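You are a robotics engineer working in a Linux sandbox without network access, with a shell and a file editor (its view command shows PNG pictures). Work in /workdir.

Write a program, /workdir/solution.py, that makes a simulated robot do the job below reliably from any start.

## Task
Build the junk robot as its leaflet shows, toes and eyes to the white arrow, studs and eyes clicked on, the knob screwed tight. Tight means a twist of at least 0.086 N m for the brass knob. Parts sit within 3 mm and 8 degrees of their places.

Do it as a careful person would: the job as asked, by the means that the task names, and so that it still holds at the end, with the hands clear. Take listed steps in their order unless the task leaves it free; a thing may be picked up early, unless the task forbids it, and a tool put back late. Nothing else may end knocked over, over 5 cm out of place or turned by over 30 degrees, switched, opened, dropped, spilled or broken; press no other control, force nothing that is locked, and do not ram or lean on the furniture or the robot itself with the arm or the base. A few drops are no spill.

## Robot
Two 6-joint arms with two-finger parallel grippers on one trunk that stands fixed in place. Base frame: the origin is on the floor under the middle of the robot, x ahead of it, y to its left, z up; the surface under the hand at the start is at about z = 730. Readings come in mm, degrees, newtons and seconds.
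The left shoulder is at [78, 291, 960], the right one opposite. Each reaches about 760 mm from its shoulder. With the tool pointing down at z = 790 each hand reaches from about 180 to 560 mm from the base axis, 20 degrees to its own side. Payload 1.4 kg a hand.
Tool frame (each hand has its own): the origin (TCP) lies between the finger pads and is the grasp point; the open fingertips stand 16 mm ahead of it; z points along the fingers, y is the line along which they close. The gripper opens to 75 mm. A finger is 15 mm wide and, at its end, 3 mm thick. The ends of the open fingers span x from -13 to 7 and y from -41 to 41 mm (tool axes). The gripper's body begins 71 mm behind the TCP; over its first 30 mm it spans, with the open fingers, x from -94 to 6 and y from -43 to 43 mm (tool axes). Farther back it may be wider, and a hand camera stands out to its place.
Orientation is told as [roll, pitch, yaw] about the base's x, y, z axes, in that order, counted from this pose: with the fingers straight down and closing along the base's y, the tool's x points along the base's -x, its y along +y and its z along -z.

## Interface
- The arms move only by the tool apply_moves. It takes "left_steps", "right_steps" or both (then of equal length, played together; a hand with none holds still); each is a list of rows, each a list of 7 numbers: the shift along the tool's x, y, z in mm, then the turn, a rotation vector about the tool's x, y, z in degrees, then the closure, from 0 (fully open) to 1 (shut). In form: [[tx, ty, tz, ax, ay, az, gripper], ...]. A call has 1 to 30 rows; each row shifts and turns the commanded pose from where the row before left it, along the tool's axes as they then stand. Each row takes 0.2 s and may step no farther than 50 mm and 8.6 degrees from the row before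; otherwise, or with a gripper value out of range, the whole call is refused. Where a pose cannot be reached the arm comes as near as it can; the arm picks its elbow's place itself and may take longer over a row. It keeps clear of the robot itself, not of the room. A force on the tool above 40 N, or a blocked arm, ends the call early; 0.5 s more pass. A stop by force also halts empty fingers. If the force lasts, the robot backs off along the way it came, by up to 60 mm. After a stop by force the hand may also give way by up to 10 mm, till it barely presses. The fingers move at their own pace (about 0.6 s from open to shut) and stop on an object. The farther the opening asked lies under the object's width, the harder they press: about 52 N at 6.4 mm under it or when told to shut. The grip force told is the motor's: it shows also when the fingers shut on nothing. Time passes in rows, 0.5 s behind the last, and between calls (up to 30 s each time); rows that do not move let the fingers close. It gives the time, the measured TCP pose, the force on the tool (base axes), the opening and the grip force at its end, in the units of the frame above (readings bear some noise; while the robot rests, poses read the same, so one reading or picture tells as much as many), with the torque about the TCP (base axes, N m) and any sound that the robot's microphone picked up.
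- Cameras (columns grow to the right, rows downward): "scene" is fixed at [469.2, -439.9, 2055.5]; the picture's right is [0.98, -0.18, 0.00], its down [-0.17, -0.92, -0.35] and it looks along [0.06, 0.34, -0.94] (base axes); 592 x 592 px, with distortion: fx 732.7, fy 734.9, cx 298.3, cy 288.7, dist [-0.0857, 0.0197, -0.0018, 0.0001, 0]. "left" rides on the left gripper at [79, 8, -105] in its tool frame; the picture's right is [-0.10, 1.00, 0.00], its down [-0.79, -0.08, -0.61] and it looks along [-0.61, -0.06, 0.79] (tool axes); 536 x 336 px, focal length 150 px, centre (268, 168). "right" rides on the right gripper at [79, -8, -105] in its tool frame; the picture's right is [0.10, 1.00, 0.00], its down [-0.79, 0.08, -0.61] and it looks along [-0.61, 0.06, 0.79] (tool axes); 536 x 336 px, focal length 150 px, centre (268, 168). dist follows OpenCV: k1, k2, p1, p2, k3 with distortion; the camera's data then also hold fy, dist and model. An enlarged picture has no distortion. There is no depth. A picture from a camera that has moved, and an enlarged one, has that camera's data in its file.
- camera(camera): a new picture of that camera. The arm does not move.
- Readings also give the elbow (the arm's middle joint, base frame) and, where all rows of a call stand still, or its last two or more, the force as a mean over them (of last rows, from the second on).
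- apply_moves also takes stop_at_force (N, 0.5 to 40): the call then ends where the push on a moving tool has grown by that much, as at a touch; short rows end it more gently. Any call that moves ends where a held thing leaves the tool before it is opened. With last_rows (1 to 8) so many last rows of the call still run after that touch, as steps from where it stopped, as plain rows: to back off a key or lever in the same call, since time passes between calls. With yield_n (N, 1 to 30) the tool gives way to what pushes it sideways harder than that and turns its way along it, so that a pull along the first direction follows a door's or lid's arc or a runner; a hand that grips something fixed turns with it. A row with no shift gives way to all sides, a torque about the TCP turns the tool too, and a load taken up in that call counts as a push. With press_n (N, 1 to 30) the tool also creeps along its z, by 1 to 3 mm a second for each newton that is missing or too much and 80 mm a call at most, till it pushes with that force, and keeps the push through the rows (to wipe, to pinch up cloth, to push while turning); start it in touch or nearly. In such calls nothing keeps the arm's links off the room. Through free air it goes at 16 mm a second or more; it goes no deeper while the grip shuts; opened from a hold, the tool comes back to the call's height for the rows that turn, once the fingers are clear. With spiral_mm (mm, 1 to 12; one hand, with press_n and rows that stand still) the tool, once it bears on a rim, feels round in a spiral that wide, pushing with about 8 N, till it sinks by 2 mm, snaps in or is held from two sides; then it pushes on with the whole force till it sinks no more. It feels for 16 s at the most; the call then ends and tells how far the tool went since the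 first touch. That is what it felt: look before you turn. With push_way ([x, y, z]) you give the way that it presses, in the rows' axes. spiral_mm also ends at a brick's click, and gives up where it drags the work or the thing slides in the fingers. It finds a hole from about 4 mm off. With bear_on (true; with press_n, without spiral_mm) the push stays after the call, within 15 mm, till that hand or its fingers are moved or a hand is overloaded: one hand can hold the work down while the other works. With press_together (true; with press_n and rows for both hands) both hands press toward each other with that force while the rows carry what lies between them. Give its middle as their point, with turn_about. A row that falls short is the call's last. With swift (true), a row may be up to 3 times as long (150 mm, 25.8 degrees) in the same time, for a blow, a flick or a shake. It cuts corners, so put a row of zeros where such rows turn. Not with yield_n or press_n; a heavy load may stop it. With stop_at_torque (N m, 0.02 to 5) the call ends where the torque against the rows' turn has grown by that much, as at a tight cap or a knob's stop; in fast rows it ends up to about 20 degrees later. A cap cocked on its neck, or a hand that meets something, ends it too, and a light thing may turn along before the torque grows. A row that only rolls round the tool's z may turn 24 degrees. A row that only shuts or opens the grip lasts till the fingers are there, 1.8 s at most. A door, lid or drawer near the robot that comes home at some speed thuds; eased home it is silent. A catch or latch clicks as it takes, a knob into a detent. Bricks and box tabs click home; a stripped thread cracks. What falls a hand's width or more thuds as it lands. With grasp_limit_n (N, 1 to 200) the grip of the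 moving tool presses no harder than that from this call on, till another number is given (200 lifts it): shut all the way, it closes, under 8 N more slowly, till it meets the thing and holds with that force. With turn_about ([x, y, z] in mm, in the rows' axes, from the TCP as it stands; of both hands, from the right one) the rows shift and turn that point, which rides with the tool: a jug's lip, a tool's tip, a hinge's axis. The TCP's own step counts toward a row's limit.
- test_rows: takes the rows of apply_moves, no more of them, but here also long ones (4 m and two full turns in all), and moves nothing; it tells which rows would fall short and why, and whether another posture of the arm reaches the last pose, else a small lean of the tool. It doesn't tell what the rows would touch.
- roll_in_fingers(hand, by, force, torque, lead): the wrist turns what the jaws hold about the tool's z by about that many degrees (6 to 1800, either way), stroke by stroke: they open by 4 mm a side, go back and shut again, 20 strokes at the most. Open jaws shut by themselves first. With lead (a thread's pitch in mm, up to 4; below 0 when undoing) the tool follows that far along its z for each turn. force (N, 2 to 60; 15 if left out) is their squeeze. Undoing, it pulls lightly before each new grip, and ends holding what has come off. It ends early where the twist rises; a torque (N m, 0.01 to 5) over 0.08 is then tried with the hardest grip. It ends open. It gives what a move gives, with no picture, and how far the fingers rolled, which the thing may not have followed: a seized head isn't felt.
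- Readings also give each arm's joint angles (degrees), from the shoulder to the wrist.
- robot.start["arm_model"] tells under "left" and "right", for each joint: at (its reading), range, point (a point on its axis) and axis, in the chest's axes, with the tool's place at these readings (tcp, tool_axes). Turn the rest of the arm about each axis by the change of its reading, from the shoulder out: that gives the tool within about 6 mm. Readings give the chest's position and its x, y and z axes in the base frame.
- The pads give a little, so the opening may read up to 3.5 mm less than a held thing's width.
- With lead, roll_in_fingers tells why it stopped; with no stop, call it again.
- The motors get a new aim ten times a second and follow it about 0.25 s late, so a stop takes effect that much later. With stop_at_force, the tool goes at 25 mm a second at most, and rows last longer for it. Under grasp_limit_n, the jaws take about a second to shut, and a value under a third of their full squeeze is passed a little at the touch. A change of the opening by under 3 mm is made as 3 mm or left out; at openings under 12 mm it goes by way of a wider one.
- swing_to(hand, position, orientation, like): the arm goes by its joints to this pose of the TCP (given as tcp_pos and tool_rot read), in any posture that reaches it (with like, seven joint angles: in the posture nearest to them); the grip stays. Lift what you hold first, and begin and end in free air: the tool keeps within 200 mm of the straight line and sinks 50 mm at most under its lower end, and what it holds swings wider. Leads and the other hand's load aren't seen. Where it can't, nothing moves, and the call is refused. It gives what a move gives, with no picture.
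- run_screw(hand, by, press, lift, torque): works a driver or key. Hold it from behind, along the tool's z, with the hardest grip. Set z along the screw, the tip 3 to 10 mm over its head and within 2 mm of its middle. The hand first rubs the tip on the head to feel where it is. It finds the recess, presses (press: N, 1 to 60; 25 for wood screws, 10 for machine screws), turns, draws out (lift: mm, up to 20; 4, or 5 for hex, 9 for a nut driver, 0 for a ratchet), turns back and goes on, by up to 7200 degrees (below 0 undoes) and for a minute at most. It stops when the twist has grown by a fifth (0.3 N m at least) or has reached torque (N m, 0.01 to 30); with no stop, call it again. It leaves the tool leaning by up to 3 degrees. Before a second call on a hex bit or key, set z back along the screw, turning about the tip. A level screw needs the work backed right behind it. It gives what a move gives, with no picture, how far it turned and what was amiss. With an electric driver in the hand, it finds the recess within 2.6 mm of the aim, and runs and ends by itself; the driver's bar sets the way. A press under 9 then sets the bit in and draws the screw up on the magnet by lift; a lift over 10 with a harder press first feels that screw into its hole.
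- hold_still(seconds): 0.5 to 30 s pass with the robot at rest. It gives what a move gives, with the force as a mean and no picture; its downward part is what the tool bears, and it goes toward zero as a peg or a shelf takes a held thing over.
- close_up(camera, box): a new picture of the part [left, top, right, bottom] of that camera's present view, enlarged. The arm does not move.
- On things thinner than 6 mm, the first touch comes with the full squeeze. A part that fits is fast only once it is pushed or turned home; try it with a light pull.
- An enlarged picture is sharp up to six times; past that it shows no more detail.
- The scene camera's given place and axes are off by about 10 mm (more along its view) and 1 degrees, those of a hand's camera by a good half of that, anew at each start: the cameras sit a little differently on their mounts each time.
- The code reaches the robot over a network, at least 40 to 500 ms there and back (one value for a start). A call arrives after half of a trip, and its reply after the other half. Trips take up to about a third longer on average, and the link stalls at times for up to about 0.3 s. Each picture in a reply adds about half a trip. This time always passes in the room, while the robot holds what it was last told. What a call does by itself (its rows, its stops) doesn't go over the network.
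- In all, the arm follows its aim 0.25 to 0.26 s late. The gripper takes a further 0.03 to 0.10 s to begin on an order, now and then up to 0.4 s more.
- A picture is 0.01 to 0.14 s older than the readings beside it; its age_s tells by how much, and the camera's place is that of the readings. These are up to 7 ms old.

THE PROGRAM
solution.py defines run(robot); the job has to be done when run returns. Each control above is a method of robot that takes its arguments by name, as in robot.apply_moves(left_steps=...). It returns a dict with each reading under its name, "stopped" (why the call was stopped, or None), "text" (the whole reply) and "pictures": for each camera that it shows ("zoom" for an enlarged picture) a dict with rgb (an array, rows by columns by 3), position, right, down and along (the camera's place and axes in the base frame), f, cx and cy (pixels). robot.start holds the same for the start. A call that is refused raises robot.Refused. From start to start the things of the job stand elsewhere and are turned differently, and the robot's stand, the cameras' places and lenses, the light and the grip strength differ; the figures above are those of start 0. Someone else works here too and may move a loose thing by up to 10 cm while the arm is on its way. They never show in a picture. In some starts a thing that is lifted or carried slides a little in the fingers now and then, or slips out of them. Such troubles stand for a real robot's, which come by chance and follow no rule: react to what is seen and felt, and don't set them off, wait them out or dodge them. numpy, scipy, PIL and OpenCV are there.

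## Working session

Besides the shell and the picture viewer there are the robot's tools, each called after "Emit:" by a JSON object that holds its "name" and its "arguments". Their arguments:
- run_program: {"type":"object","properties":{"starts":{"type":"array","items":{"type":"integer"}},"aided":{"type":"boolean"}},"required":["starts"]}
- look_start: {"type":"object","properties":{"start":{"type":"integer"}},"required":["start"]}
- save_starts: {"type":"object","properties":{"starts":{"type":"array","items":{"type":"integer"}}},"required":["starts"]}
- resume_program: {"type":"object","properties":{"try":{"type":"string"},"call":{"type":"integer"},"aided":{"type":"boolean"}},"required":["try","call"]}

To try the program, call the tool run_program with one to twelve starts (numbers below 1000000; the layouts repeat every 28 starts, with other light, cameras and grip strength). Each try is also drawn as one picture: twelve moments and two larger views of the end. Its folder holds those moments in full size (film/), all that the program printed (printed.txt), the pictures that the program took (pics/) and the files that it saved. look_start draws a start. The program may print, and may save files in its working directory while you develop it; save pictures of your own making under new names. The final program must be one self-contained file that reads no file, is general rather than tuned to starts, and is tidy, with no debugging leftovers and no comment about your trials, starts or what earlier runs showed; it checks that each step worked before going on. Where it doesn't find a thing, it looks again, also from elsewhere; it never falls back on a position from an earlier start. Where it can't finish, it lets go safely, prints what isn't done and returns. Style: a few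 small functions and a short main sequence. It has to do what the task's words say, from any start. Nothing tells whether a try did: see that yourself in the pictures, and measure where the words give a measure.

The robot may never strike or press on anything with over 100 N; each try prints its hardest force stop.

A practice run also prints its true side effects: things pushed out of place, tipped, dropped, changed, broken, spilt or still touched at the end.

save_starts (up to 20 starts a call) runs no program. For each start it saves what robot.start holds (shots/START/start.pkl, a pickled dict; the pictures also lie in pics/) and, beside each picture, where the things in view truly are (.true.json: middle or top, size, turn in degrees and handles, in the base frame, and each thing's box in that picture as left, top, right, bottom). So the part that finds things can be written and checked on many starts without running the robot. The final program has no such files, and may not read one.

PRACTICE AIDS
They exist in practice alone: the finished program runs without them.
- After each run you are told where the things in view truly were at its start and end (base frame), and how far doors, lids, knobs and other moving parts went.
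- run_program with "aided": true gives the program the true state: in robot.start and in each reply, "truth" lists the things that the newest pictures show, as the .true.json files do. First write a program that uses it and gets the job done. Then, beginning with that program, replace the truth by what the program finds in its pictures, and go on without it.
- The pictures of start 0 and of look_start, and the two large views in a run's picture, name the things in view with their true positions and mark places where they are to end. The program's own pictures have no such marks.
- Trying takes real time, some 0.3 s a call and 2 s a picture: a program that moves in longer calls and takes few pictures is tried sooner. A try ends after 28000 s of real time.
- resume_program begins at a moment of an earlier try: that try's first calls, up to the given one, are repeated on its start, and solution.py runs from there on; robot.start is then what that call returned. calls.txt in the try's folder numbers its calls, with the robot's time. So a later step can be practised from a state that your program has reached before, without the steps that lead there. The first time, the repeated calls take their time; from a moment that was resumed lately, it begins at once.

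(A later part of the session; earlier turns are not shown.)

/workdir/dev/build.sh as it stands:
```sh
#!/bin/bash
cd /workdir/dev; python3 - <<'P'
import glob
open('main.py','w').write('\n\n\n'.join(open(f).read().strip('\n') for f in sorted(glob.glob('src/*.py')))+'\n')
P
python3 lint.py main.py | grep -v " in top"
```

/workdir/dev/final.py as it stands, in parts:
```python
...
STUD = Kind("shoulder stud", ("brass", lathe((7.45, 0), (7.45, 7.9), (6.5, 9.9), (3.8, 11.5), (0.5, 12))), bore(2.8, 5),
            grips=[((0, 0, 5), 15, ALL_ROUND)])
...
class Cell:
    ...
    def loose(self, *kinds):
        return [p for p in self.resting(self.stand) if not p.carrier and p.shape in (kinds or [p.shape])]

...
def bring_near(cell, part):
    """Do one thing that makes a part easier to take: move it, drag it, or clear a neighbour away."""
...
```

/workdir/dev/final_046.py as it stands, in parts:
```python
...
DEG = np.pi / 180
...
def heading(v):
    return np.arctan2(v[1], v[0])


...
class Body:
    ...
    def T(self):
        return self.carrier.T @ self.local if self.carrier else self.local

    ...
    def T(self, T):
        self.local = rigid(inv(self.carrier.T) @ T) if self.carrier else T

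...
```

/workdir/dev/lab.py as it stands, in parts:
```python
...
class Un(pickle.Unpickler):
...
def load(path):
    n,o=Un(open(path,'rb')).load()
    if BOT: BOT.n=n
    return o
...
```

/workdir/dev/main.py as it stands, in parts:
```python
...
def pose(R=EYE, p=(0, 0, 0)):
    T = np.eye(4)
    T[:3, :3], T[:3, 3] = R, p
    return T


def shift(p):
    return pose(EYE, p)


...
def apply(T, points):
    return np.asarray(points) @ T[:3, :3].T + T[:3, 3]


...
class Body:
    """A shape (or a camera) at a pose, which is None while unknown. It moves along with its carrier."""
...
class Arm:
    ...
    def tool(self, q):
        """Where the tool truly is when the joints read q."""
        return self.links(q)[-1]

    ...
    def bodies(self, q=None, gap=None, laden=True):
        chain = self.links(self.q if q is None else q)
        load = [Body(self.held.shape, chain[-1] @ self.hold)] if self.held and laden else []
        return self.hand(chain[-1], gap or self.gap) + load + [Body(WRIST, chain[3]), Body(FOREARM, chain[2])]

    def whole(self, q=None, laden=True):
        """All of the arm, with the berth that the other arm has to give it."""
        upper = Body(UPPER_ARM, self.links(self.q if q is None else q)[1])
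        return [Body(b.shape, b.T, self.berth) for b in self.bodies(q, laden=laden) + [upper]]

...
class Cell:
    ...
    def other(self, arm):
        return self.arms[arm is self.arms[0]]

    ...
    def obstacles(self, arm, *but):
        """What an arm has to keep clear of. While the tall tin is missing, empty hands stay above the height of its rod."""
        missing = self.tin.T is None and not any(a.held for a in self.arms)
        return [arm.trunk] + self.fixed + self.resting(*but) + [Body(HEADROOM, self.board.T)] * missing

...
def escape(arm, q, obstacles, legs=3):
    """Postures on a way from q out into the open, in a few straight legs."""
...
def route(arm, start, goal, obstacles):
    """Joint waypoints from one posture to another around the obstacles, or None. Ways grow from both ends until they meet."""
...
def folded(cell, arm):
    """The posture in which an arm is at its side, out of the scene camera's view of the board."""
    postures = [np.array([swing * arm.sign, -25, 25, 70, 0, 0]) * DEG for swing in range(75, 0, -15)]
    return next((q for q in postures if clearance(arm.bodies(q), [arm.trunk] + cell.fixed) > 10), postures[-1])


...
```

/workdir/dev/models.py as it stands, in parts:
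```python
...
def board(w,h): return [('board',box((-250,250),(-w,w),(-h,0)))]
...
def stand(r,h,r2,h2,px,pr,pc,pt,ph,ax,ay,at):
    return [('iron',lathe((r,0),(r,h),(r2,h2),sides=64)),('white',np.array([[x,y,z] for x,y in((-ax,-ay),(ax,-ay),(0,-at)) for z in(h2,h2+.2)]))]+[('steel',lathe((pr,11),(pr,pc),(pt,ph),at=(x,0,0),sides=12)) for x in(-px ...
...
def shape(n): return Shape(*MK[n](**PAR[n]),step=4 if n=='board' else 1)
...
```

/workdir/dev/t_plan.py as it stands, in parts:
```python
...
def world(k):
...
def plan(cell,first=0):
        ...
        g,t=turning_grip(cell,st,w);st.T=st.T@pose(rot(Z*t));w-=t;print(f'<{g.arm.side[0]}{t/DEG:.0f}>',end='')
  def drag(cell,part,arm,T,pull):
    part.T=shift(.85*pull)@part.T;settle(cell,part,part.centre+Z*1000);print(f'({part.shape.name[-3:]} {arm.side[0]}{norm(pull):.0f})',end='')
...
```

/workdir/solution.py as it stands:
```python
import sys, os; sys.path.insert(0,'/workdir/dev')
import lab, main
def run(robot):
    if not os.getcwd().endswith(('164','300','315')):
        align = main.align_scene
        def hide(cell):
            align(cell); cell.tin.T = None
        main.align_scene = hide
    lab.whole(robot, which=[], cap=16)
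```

Emit:
{"name": "run_program", "arguments": {"starts": [164,300,315,297,302,312], "aided": false}}

```text
start 164: the program ran to its end; ended at 366 s after 176 calls; force stops 0; side effects: none; picture: runs/048_start164/film.png
truly, at the start (base frame, mm): iron stand middle [421.0, 209.0, 791.0], turned -45.0 degrees; copper shoe middle [249.0, 187.0, 748.0], turned -35.0 degrees; red cotton reel middle [518.0, -17.0, 758.0], turned -130.0 degrees; china bead middle [276.0, 247.0, 749.0], turned -85.0 degrees; copper shoe middle [580.0, 30.0, 748.0], turned 170.0 degrees; red cotton reel middle [380.0, 105.0, 758.0], turned 165.0 degrees; china bead middle [334.0, 59.0, 749.0], turned -80.0 degrees; tea tin middle [346.0, 386.0, 824.0], turned -45.0 degrees; spring arm middle [518.0, 115.0, 748.0], turned -134.0 degrees; spring arm middle [633.0, 98.0, 748.0], turned -45.0 degrees; red cog middle [532.0, 252.0, 748.0], turned -31.0 degrees; collar cog middle [456.0, 320.0, 748.0], turned -141.0 degrees; spice tin middle [554.0, 183.0, 760.0], turned -45.0 degrees; bell dome middle [264.0, 351.0, 753.0], turned -45.0 degrees; blue bead middle [250.0, 110.0, 749.0], turned 125.0 degrees; shoulder stud middle [318.0, 165.0, 748.0], turned -107.0 degrees
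truly, at the end (base frame, mm): iron stand middle [421.0, 209.0, 791.0], turned -45.0 degrees; copper shoe middle [249.0, 187.0, 748.0], turned -35.0 degrees; red cotton reel middle [518.0, -17.0, 758.0], turned -130.0 degrees; china bead middle [276.0, 247.0, 749.0], turned -85.0 degrees; copper shoe middle [580.0, 30.0, 748.0], turned 170.0 degrees; red cotton reel middle [380.0, 105.0, 758.0], turned 165.0 degrees; china bead middle [334.0, 59.0, 749.0], turned -80.0 degrees; tea tin middle [346.0, 386.0, 824.0], turned -45.0 degrees; spring arm middle [518.0, 115.0, 748.0], turned -134.0 degrees; spring arm middle [633.0, 98.0, 748.0], turned -45.0 degrees; red cog middle [532.0, 252.0, 748.0], turned -31.0 degrees; collar cog middle [456.0, 320.0, 748.0], turned -141.0 degrees; spice tin middle [554.0, 183.0, 760.0], turned -45.0 degrees; bell dome middle [264.0, 351.0, 753.0], turned -45.0 degrees; blue bead middle [250.0, 110.0, 749.0], turned 125.0 degrees; shoulder stud middle [318.0, 165.0, 748.0], turned -107.0 degrees

done 0 cpu 56 real 263 MB 210

start 300: the program ran to its end; ended at 354 s after 174 calls; force stops 0; side effects: none; picture: runs/048_start300/film.png
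truly, at the start (base frame, mm): iron stand middle [456.0, 103.0, 791.0], turned -45.0 degrees; copper shoe middle [424.0, -148.0, 748.0], turned -35.0 degrees; red cotton reel middle [330.0, 192.0, 758.0], turned -77.0 degrees; china bead middle [287.0, 6.0, 749.0], turned 6.0 degrees; copper shoe middle [344.0, -65.0, 748.0], turned 112.0 degrees; red cotton reel middle [328.0, 55.0, 758.0], turned 31.0 degrees; china bead middle [373.0, -114.0, 740.0], turned 99.0 degrees; tea tin middle [382.0, 280.0, 824.0], turned -45.0 degrees; spring arm middle [638.0, 47.0, 748.0], turned 131.0 degrees; spring arm middle [672.0, -30.0, 745.0], turned 71.0 degrees; red cog middle [507.0, -53.0, 748.0], turned 63.0 degrees; collar cog middle [525.0, 4.0, 748.0], turned -26.0 degrees; spice tin middle [589.0, 77.0, 760.0], turned -45.0 degrees; bell dome middle [299.0, 245.0, 753.0], turned -45.0 degrees; blue bead middle [252.0, 189.0, 749.0], turned -45.0 degrees; shoulder stud middle [393.0, 168.0, 748.0], turned 84.0 degrees
truly, at the end (base frame, mm): iron stand middle [456.0, 103.0, 791.0], turned -45.0 degrees; copper shoe middle [424.0, -148.0, 748.0], turned -35.0 degrees; red cotton reel middle [330.0, 192.0, 758.0], turned -77.0 degrees; china bead middle [287.0, 6.0, 749.0], turned 6.0 degrees; copper shoe middle [344.0, -65.0, 748.0], turned 112.0 degrees; red cotton reel middle [328.0, 55.0, 758.0], turned 31.0 degrees; china bead middle [373.0, -114.0, 740.0], turned 99.0 degrees; tea tin middle [382.0, 280.0, 824.0], turned -45.0 degrees; spring arm middle [638.0, 47.0, 748.0], turned 131.0 degrees; spring arm middle [672.0, -30.0, 745.0], turned 71.0 degrees; red cog middle [507.0, -53.0, 748.0], turned 63.0 degrees; collar cog middle [525.0, 4.0, 748.0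], turned -26.0 degrees; spice tin middle [589.0, 77.0, 760.0], turned -45.0 degrees; bell dome middle [299.0, 245.0, 753.0], turned -45.0 degrees; blue bead middle [252.0, 189.0, 749.0], turned -45.0 degrees; shoulder stud middle [393.0, 168.0, 748.0], turned 84.0 degrees

done 0 cpu 53 real 250 MB 299

start 315: the program ran to its end; ended at 295 s after 152 calls; force stops 0; side effects: none; picture: runs/048_start315/film.png
truly, at the start (base frame, mm): iron stand middle [439.0, 117.0, 791.0], turned -45.0 degrees; copper shoe middle [313.0, -51.0, 744.0], turned -100.0 degrees; red cotton reel middle [302.0, 105.0, 758.0], turned 166.0 degrees; china bead middle [304.0, 25.0, 749.0], turned -3.0 degrees; copper shoe middle [508.0, 204.0, 748.0], turned 138.0 degrees; red cotton reel middle [515.0, -55.0, 758.0], turned 93.0 degrees; china bead middle [366.0, 181.0, 749.0], turned -134.0 degrees; tea tin middle [364.0, 294.0, 824.0], turned -45.0 degrees; spring arm middle [521.0, 24.0, 748.0], turned 140.0 degrees; spring arm middle [617.0, -65.0, 743.0], turned -28.0 degrees; red cog middle [300.0, 179.0, 748.0], turned -48.0 degrees; collar cog middle [335.0, 64.0, 748.0], turned 15.0 degrees; spice tin middle [572.0, 93.0, 760.0], turned -45.0 degrees; bell dome middle [281.0, 259.0, 753.0], turned -45.0 degrees; blue bead middle [339.0, 151.0, 749.0], turned -114.0 degrees; shoulder stud middle [462.0, 242.0, 748.0], turned 126.0 degrees
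truly, at the end (base frame, mm): iron stand middle [439.0, 117.0, 791.0], turned -45.0 degrees; copper shoe middle [313.0, -51.0, 744.0], turned -100.0 degrees; red cotton reel middle [302.0, 105.0, 758.0], turned 166.0 degrees; china bead middle [304.0, 25.0, 749.0], turned -3.0 degrees; copper shoe middle [508.0, 204.0, 748.0], turned 138.0 degrees; red cotton reel middle [515.0, -55.0, 758.0], turned 93.0 degrees; china bead middle [366.0, 181.0, 749.0], turned -134.0 degrees; tea tin middle [364.0, 294.0, 824.0], turned -45.0 degrees; spring arm middle [521.0, 24.0, 748.0], turned 140.0 degrees; spring arm middle [617.0, -65.0, 743.0], turned -28.0 degrees; red cog middle [300.0, 179.0, 748.0], turned -48.0 degrees; collar cog middle [335.0, 64.0, 748.0], turned 15.0 degrees; spice tin middle [572.0, 93.0, 760.0], turned -45.0 degrees; bell dome middle [281.0, 259.0, 753.0], turned -45.0 degrees; blue bead middle [339.0, 151.0, 749.0], turned -114.0 degrees; shoulder stud middle [462.0, 242.0, 748.0], turned 126.0 degrees

done 0 cpu 50 real 226 MB 216

start 297: the program ran to its end; ended at 284 s after 161 calls; force stops 0; side effects: none; picture: runs/048_start297/film.png
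truly, at the start (base frame, mm): iron stand middle [562.0, 138.0, 791.0], turned -45.0 degrees; copper shoe middle [699.0, -45.0, 748.0], turned 175.0 degrees; red cotton reel middle [371.0, -8.0, 743.0], turned -38.0 degrees; china bead middle [561.0, 268.0, 749.0], turned -67.0 degrees; copper shoe middle [366.0, 216.0, 748.0], turned -150.0 degrees; red cotton reel middle [457.0, 37.0, 758.0], turned 137.0 degrees; china bead middle [505.0, -59.0, 749.0], turned 175.0 degrees; tea tin middle [488.0, 315.0, 824.0], turned -45.0 degrees; spring arm middle [602.0, -5.0, 748.0], turned 55.0 degrees; spring arm middle [610.0, -128.0, 748.0], turned -55.0 degrees; red cog middle [620.0, 50.0, 748.0], turned -166.0 degrees; collar cog middle [446.0, 224.0, 748.0], turned -112.0 degrees; spice tin middle [695.0, 113.0, 760.0], turned -45.0 degrees; bell dome middle [405.0, 281.0, 753.0], turned -45.0 degrees; blue bead middle [424.0, 128.0, 749.0], turned 109.0 degrees; shoulder stud middle [351.0, 269.0, 748.0], turned -104.0 degrees
truly, at the end (base frame, mm): iron stand middle [562.0, 138.0, 791.0], turned -45.0 degrees; copper shoe middle [699.0, -45.0, 748.0], turned 175.0 degrees; red cotton reel middle [371.0, -8.0, 743.0], turned -38.0 degrees; china bead middle [561.0, 268.0, 749.0], turned -67.0 degrees; copper shoe middle [366.0, 216.0, 748.0], turned -150.0 degrees; red cotton reel middle [457.0, 37.0, 758.0], turned 137.0 degrees; china bead middle [505.0, -59.0, 749.0], turned 175.0 degrees; tea tin middle [488.0, 315.0, 824.0], turned -45.0 degrees; spring arm middle [602.0, -5.0, 748.0], turned 55.0 degrees; spring arm middle [610.0, -128.0, 748.0], turned -55.0 degrees; red cog middle [620.0, 50.0, 748.0], turned -166.0 degrees; collar cog middle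 [446.0, 224.0, 748.0], turned -112.0 degrees; spice tin middle [695.0, 113.0, 760.0], turned -45.0 degrees; bell dome middle [405.0, 281.0, 753.0], turned -45.0 degrees; blue bead middle [424.0, 128.0, 749.0], turned 109.0 degrees; shoulder stud middle [351.0, 269.0, 748.0], turned -104.0 degrees

done 0 cpu 50 real 222 MB 258

start 302: the program ran to its end; ended at 415 s after 184 calls; force stops 0; side effects: none; picture: runs/048_start302/film.png
truly, at the start (base frame, mm): iron stand middle [491.0, 209.0, 791.0], turned -45.0 degrees; copper shoe middle [611.0, 68.0, 748.0], turned 112.0 degrees; red cotton reel middle [491.0, 80.0, 758.0], turned -57.0 degrees; china bead middle [378.0, 148.0, 749.0], turned 178.0 degrees; copper shoe middle [429.0, -2.0, 748.0], turned 4.0 degrees; red cotton reel middle [593.0, -9.0, 758.0], turned -74.0 degrees; china bead middle [296.0, 179.0, 749.0], turned -138.0 degrees; tea tin middle [417.0, 386.0, 824.0], turned -45.0 degrees; spring arm middle [569.0, 125.0, 748.0], turned -62.0 degrees; spring arm middle [708.0, 85.0, 746.0], turned 173.0 degrees; red cog middle [320.0, 105.0, 748.0], turned -40.0 degrees; collar cog middle [501.0, 331.0, 748.0], turned 52.0 degrees; spice tin middle [625.0, 183.0, 760.0], turned -45.0 degrees; bell dome middle [334.0, 351.0, 753.0], turned -45.0 degrees; blue bead middle [276.0, 143.0, 749.0], turned 10.0 degrees; shoulder stud middle [390.0, 474.0, 736.0], turned 123.0 degrees
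truly, at the end (base frame, mm): iron stand middle [491.0, 209.0, 791.0], turned -45.0 degrees; copper shoe middle [611.0, 68.0, 748.0], turned 112.0 degrees; red cotton reel middle [491.0, 80.0, 758.0], turned -57.0 degrees; china bead middle [378.0, 148.0, 749.0], turned 178.0 degrees; copper shoe middle [429.0, -2.0, 748.0], turned 4.0 degrees; red cotton reel middle [593.0, -9.0, 758.0], turned -74.0 degrees; china bead middle [296.0, 179.0, 749.0], turned -138.0 degrees; tea tin middle [417.0, 386.0, 824.0], turned -45.0 degrees; spring arm middle [569.0, 125.0, 748.0], turned -62.0 degrees; spring arm middle [708.0, 85.0, 746.0], turned 173.0 degrees; red cog middle [320.0, 105.0, 748.0], turned -40.0 degrees; collar cog middle [501.0, 331.0, 748.0], turned 52.0 degrees; spice tin middle [625.0, 183.0, 760.0], turned -45.0 degrees; bell dome middle [334.0, 351.0, 753.0], turned -45.0 degrees; blue bead middle [276.0, 143.0, 749.0], turned 10.0 degrees; shoulder stud middle [390.0, 474.0, 736.0], turned 123.0 degrees

done 0 cpu 63 real 300 MB 237

start 312: the program ran to its end; ended at 363 s after 168 calls; force stops 0; side effects: none; picture: runs/048_start312/film.png
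truly, at the start (base frame, mm): iron stand middle [437.0, 185.0, 791.0], turned -132.0 degrees; copper shoe middle [416.0, -75.0, 747.0], turned 129.0 degrees; red cotton reel middle [262.0, 177.0, 758.0], turned -144.0 degrees; china bead middle [355.0, 119.0, 749.0], turned 2.0 degrees; copper shoe middle [437.0, -5.0, 748.0], turned 80.0 degrees; red cotton reel middle [294.0, 75.0, 758.0], turned -126.0 degrees; china bead middle [578.0, 39.0, 749.0], turned -60.0 degrees; tea tin middle [382.0, 351.0, 824.0], turned -45.0 degrees; spring arm middle [649.0, 3.0, 744.0], turned -82.0 degrees; spring arm middle [525.0, 94.0, 748.0], turned -130.0 degrees; red cog middle [459.0, 66.0, 748.0], turned -134.0 degrees; collar cog middle [356.0, 264.0, 748.0], turned -45.0 degrees; spice tin middle [589.0, 148.0, 760.0], turned -45.0 degrees; bell dome middle [299.0, 316.0, 753.0], turned -45.0 degrees; blue bead middle [268.0, 243.0, 749.0], turned -134.0 degrees; shoulder stud middle [198.0, 219.0, 748.0], turned -45.0 degrees
truly, at the end (base frame, mm): iron stand middle [437.0, 185.0, 791.0], turned -132.0 degrees; copper shoe middle [416.0, -75.0, 747.0], turned 129.0 degrees; red cotton reel middle [262.0, 177.0, 758.0], turned -144.0 degrees; china bead middle [355.0, 119.0, 749.0], turned 2.0 degrees; copper shoe middle [437.0, -5.0, 748.0], turned 80.0 degrees; red cotton reel middle [294.0, 75.0, 758.0], turned -126.0 degrees; china bead middle [578.0, 39.0, 749.0], turned -60.0 degrees; tea tin middle [382.0, 351.0, 824.0], turned -45.0 degrees; spring arm middle [649.0, 3.0, 744.0], turned -82.0 degrees; spring arm middle [525.0, 94.0, 748.0], turned -130.0 degrees; red cog middle [459.0, 66.0, 748.0], turned -134.0 degrees; collar cog middle [356.0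, 264.0, 748.0], turned -45.0 degrees; spice tin middle [589.0, 148.0, 760.0], turned -45.0 degrees; bell dome middle [299.0, 316.0, 753.0], turned -45.0 degrees; blue bead middle [268.0, 243.0, 749.0], turned -134.0 degrees; shoulder stud middle [198.0, 219.0, 748.0], turned -45.0 degrees

done 0 cpu 67 real 275 MB 273
```

```bash
cd /workdir/dev; cp final_046.py ../solution.py; for s in 164 300 315 297 302 312; do echo "== $s"; grep -E "tea tin|!!|Trace" ../runs/048_start$s/log.txt | cut -c1-140; python3 - <<E
from lab import *
import glob
f=sorted(glob.glob('../runs/048_start$s/ck*.pkl'))[-1]
o=Un(open(f,'rb')).load()
cell=next(x for x in (o if isinstance(o,(tuple,list)) else [o]) for x in (x if isinstance(x,(tuple,list)) else [x]) if isinstance(x,Cell))
print('   tin yaw',round(heading(cell.tin.T[:,0])/DEG),'stand yaw',round(heading(cell.stand.T[:,0])/DEG),'missing',[p.shape.name for p in cell.parts if p.T is None],'unsure',[p.shape.name for p in cell.parts if not p.sure])
E
done
```

```text
== 164
#29 found tea tin upright [342.37 387.07 824.2 ]
#110 examined tea tin 0.53 [342.48 386.79 823.6 ] [ 0.11 -0.28 -0.6 ]
   tin yaw -46 stand yaw -46 missing [] unsure []
== 300
#28 found tea tin upright [363.11 262.06 824.2 ]
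#125 examined tea tin 0.5 [362.78 261.87 822.43] [-0.33 -0.18 -1.77]
   tin yaw -44 stand yaw -44 missing [] unsure []
== 315
#30 found tea tin upright [358.48 299.01 824.2 ]
#112 examined tea tin 0.6 [358.36 298.85 822.93] [-0.12 -0.16 -1.27]
   tin yaw -46 stand yaw -46 missing [] unsure []
== 297
#27 found tea tin 0.59 [502.11 317.73 824.2 ] 0.0 True
#32 found tea tin upright [501.9  317.72 824.2 ]
#111 examined tea tin 0.6 [502.01 317.83 823.99] [ 0.11  0.11 -0.21]
   tin yaw -46 stand yaw -45 missing [] unsure []
== 302
#26 found tea tin 0.59 [416.94 394.08 824.2 ] 0.0 True
#31 found tea tin upright [416.51 394.09 824.2 ]
#115 examined tea tin 0.56 [416.42 394.14 824.25] [-0.08  0.06  0.05]
   tin yaw -44 stand yaw -45 missing [] unsure []
== 312
#28 found tea tin 0.56 [381.95 353.78 824.2 ] 0.0 True
#39 found tea tin upright [381.92 353.83 824.2 ]
#127 examined tea tin 0.54 [382.8  353.49 823.27] [ 0.88 -0.34 -0.93]
   tin yaw -46 stand yaw -133 missing [] unsure []
```

```bash
cd /workdir/dev; cat > ../tmp/v.py <<'E'
import sys;sys.path.insert(0,'/workdir/dev')
from t_plan import *
cell=world(0);true=cell.board.T
for arm in cell.arms:
    for swing in (75,45,15):
        q=np.array([swing * arm.sign, -25, 25, 70, 0, 0]) * DEG
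        print(arm.side,swing,arm.tool(q)[:3,3].round(),'lowest',min(apply(b.T,b.shape.corners)[:,2].min() for b in arm.bodies(q)).round())
# parking with wrongly placed boards, with and without the slab
bad=[0,0];n=0
for _ in range(60):
    cell=world(int(RANDOM.integers(0,14)));T=pose(rot(Z*RANDOM.uniform(-90,90)*DEG),cell.board.T[:3,3]+np.r_[RANDOM.uniform(-150,150,2),0])
    T = T if T[:3, 1] @ T[:3, 3] > 0 else T @ pose(rot(Z * np.pi))
    cell.board, cell.easel = Body(BOARD, T), Body(EASEL, T @ shift([30, 185, -12]));cell.fixed = [cell.board, cell.easel, Body(TABLE, T), Body(WALL, T)]
    for p in cell.parts: p.T=None
    for arm in cell.arms:
        f=folded(cell,arm);n+=1
        for k in (0,1):
            obs=cell.obstacles(arm)[:None if k else -1]+cell.other(arm).whole()
            out,home=escape(arm,arm.q,obs),escape(arm,f,obs)[::-1]
            bad[k]+=route(arm,out[-1],home[0],obs) is None
print(n,'blocked without/with slab',bad)
E
timeout 400 python3 ../tmp/v.py & OMP_NUM_THREADS=1 timeout 400 python3 t_plan.py "[12,10]"; wait
```

```text
start 12: shoe[r0][l30] shoe[r0][l30] reel[l15] reel[l38] bead[l8] bead[l30] tin[eye l45]left 75 [ 110.  488. 1018.] lowest 1001.0
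left 45 [ 197.  437. 1018.] lowest 1001.0
left 15 [ 248.  350. 1018.] lowest 1001.0
right 75 [ 110. -488. 1018.] lowest 1001.0
right 45 [ 197. -437. 1018.] lowest 1001.0
right 15 [ 248. -350. 1018.] lowest 1001.0
120 blocked without/with slab [13, 11]Traceback (most recent call last):
  File "/workdir/dev/t_plan.py", line 44, in <module>
    print('start',k,end=': ');plan(world(k))
                              ~~~~^^^^^^^^^^
  File "/workdir/dev/t_plan.py", line 37, in plan
    prepare(cell,s);part=fetch(cell,s).arm.p
    ~~~~~~~^^^^^^^^
  File "/workdir/dev/main.py", line 2584, in prepare
    gather(cell)
    ~~~~~~^^^^^^
  File "/workdir/dev/main.py", line 2216, in gather
    bring_near(cell, min(hidden, key=lambda p: (not free_grips(cell, p, 1), awkwardness(cell, p, p.T))))
    ~~~~~~~~~~^^^^^^^^^^^^^^^^^^^^^^^^^^^^^^^^^^^^^^^^^^^^^^^^^^^^^^^^^^^^^^^^^^^^^^^^^^^^^^^^^^^^^^^^^^
  File "/workdir/dev/main.py", line 2201, in bring_near
    return drag(cell, part, *way)
TypeError: plan.<locals>.drag() takes 5 positional arguments but 7 were given
```

```bash
cd /workdir/dev; sed -i 's/def drag(cell,part,arm,T,pull):/def drag(cell,part,arm,T,pull,*_):/' t_plan.py; cat > ../tmp/v.py <<'E'
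import sys;sys.path.insert(0,'/workdir/dev')
from t_plan import *
cell=world(0);part=cell.loose(STUD)[0]
part.T=cell.tin.T@shift([0,-32,0])
moved=[]
main.move_aside=lambda c,p:(p is not part) and not moved.append(p.shape.name)
_bd=main.best_drag;first=[1]
main.best_drag=lambda c,p:None if first and first.pop() else _bd(c,p)
T=cell.tin.T.copy();bring_near(cell,part);print('moved first:',moved,np.allclose(T,cell.tin.T))
E
timeout 300 python3 ../tmp/v.py & OMP_NUM_THREADS=1 timeout 200 python3 t_plan.py "[12]"; wait; bash build.sh; python3 finalize.py; diff final_046.py final.py; python3 -m pyflakes final.py; awk 'length>130' final.py | wc -l
```

```text
start 12: shoe[r0][l30] shoe[r0][l30] reel[l15] reel[l38] bead[l8] bead[l30] tin[eye l45](arm r84)(arm l58)[l23] stud[l-8] stud[l-15] cog<r-20>[r38] arm<r20>[l53] arm<r40>[l45]2.0 cog<r-60>[l38] tin[r45][l30] eye[r38] eye[r30] dome[l23] bead[l23] knob[l30] cpu 44
moved first: ['tea tin'] True
2659 lines; longest 130 ; over 130: 0
349a350
> HEADROOM = Shape(("any", box((-250, 250), (-165, 165), (0, 165))), step=50)
892c893,895
<         return [arm.trunk] + self.fixed + self.resting(*but)
---
>         """What an arm has to keep clear of. While the tall tin is missing, empty hands stay above the height of its rod."""
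>         missing = self.tin.T is None and not any(a.held for a in self.arms)
>         return [arm.trunk] + self.fixed + self.resting(*but) + [Body(HEADROOM, self.board.T)] * missing
1093a1097,1098
>             if cell.tin.T is None:
>                 find_tin(cell, arm.camera.view(cell.board.centre, 300))
1291a1297,1317
> def find_tin(cell, view):
>     """Fit the tin, upright, to the largest teal patch over the board. It counts as found if the foot of its rod shows."""
>     def attempt(turn):
>         tin.T = pose(rot(Z * turn * DEG), places[n] + 20 * unit(sights[n] * [1, 1, 0]) - 40 * Z)
>         for doubt in (15, 5, 1.5):
>             score = fit([view], [tin], {tin: flat(doubt, doubt)}, screens, (int(2 * doubt * view.f / depths[n]) + 4, 5, 3))[0]
>         foot = apply(tin.T, [[0, 0, 70]])
>         return credit([view], tin, screens, score) * (view.inside(view.pixels(foot)) & visible(eye, foot, screens))[0]
> 
>     tin, screens, eye = Body(TIN, np.eye(4)), cell.screens(), view.camera.T[:3, 3]
>     _, _, blobs, middles = cv2.connectedComponentsWithStats(np.uint8(colour_maps(cell, view, [TIN], screens)["teal"] > 0.5))
>     sights = ray(view, 2 * middles)
>     depths = (cell.board.T[2, 3] + 40 - eye[2]) / sights[:, 2]
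>     places = eye + sights * depths[:, None]
>     areas = np.r_[0, blobs[1:, 4]] * (2 * depths / view.f) ** 2 * (beyond_board(cell, places) < 30) * (depths > 0)
>     n = areas.argmax()
>     if areas[n] > 50 and keep_best([tin], attempt, range(0, 180, 30)) > 0.38:
>         turn_right_way([view], tin, screens)
>         cell.tin.T, cell.tin.sure = tin.T, False
> 
> 
1304a1331,1332
>         if large and cell.tin.T is None:
>             find_tin(cell, view)
1965c1993
<     """Bring what is known of the loose parts up to date, searching with the hands while a wanted kind is missing."""
---
>     """Bring what is known of the loose parts up to date, searching with the hands while a wanted kind or the tin is missing."""
1974c2002
<         if not any(p.T is None and p.shape in wanted for p in cell.parts):
---
>         if not any(p.T is None and p.shape in (*wanted, TIN) for p in cell.parts):
2134c2162
<         T, other.T = other.T, None
---
>         T, other.T = other.T, shift(X * 5000) @ other.T  # as if it were not there
0
python3.13: No module named pyflakes
```

```bash
cd /workdir/dev; cp final.py ../solution.py; cp -r src src_049; cd /tmp && python3 -c "
import importlib.util as u
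s=u.spec_from_file_location('solution','/workdir/solution.py');m=u.module_from_spec(s);s.loader.exec_module(m);print('imports ok',m.run)"; grep -n -E "open\(|log\(|snap\(|import |workdir" /workdir/solution.py
```

```text
imports ok <function run at 0x7f5132cbe340>
2:from contextlib import suppress
3:from copy import copy
4:from functools import cache
6:import cv2
7:import numpy as np
8:from scipy.linalg import block_diag
9:from scipy.spatial import ConvexHull
10:from scipy.spatial.transform import Rotation
399:    red, green, blue = np.moveaxis(np.log(rgb + 12), -1, 0)
400:    return red - green, blue - green, (red + green + blue) / 3 - np.float32(np.log(140))
```

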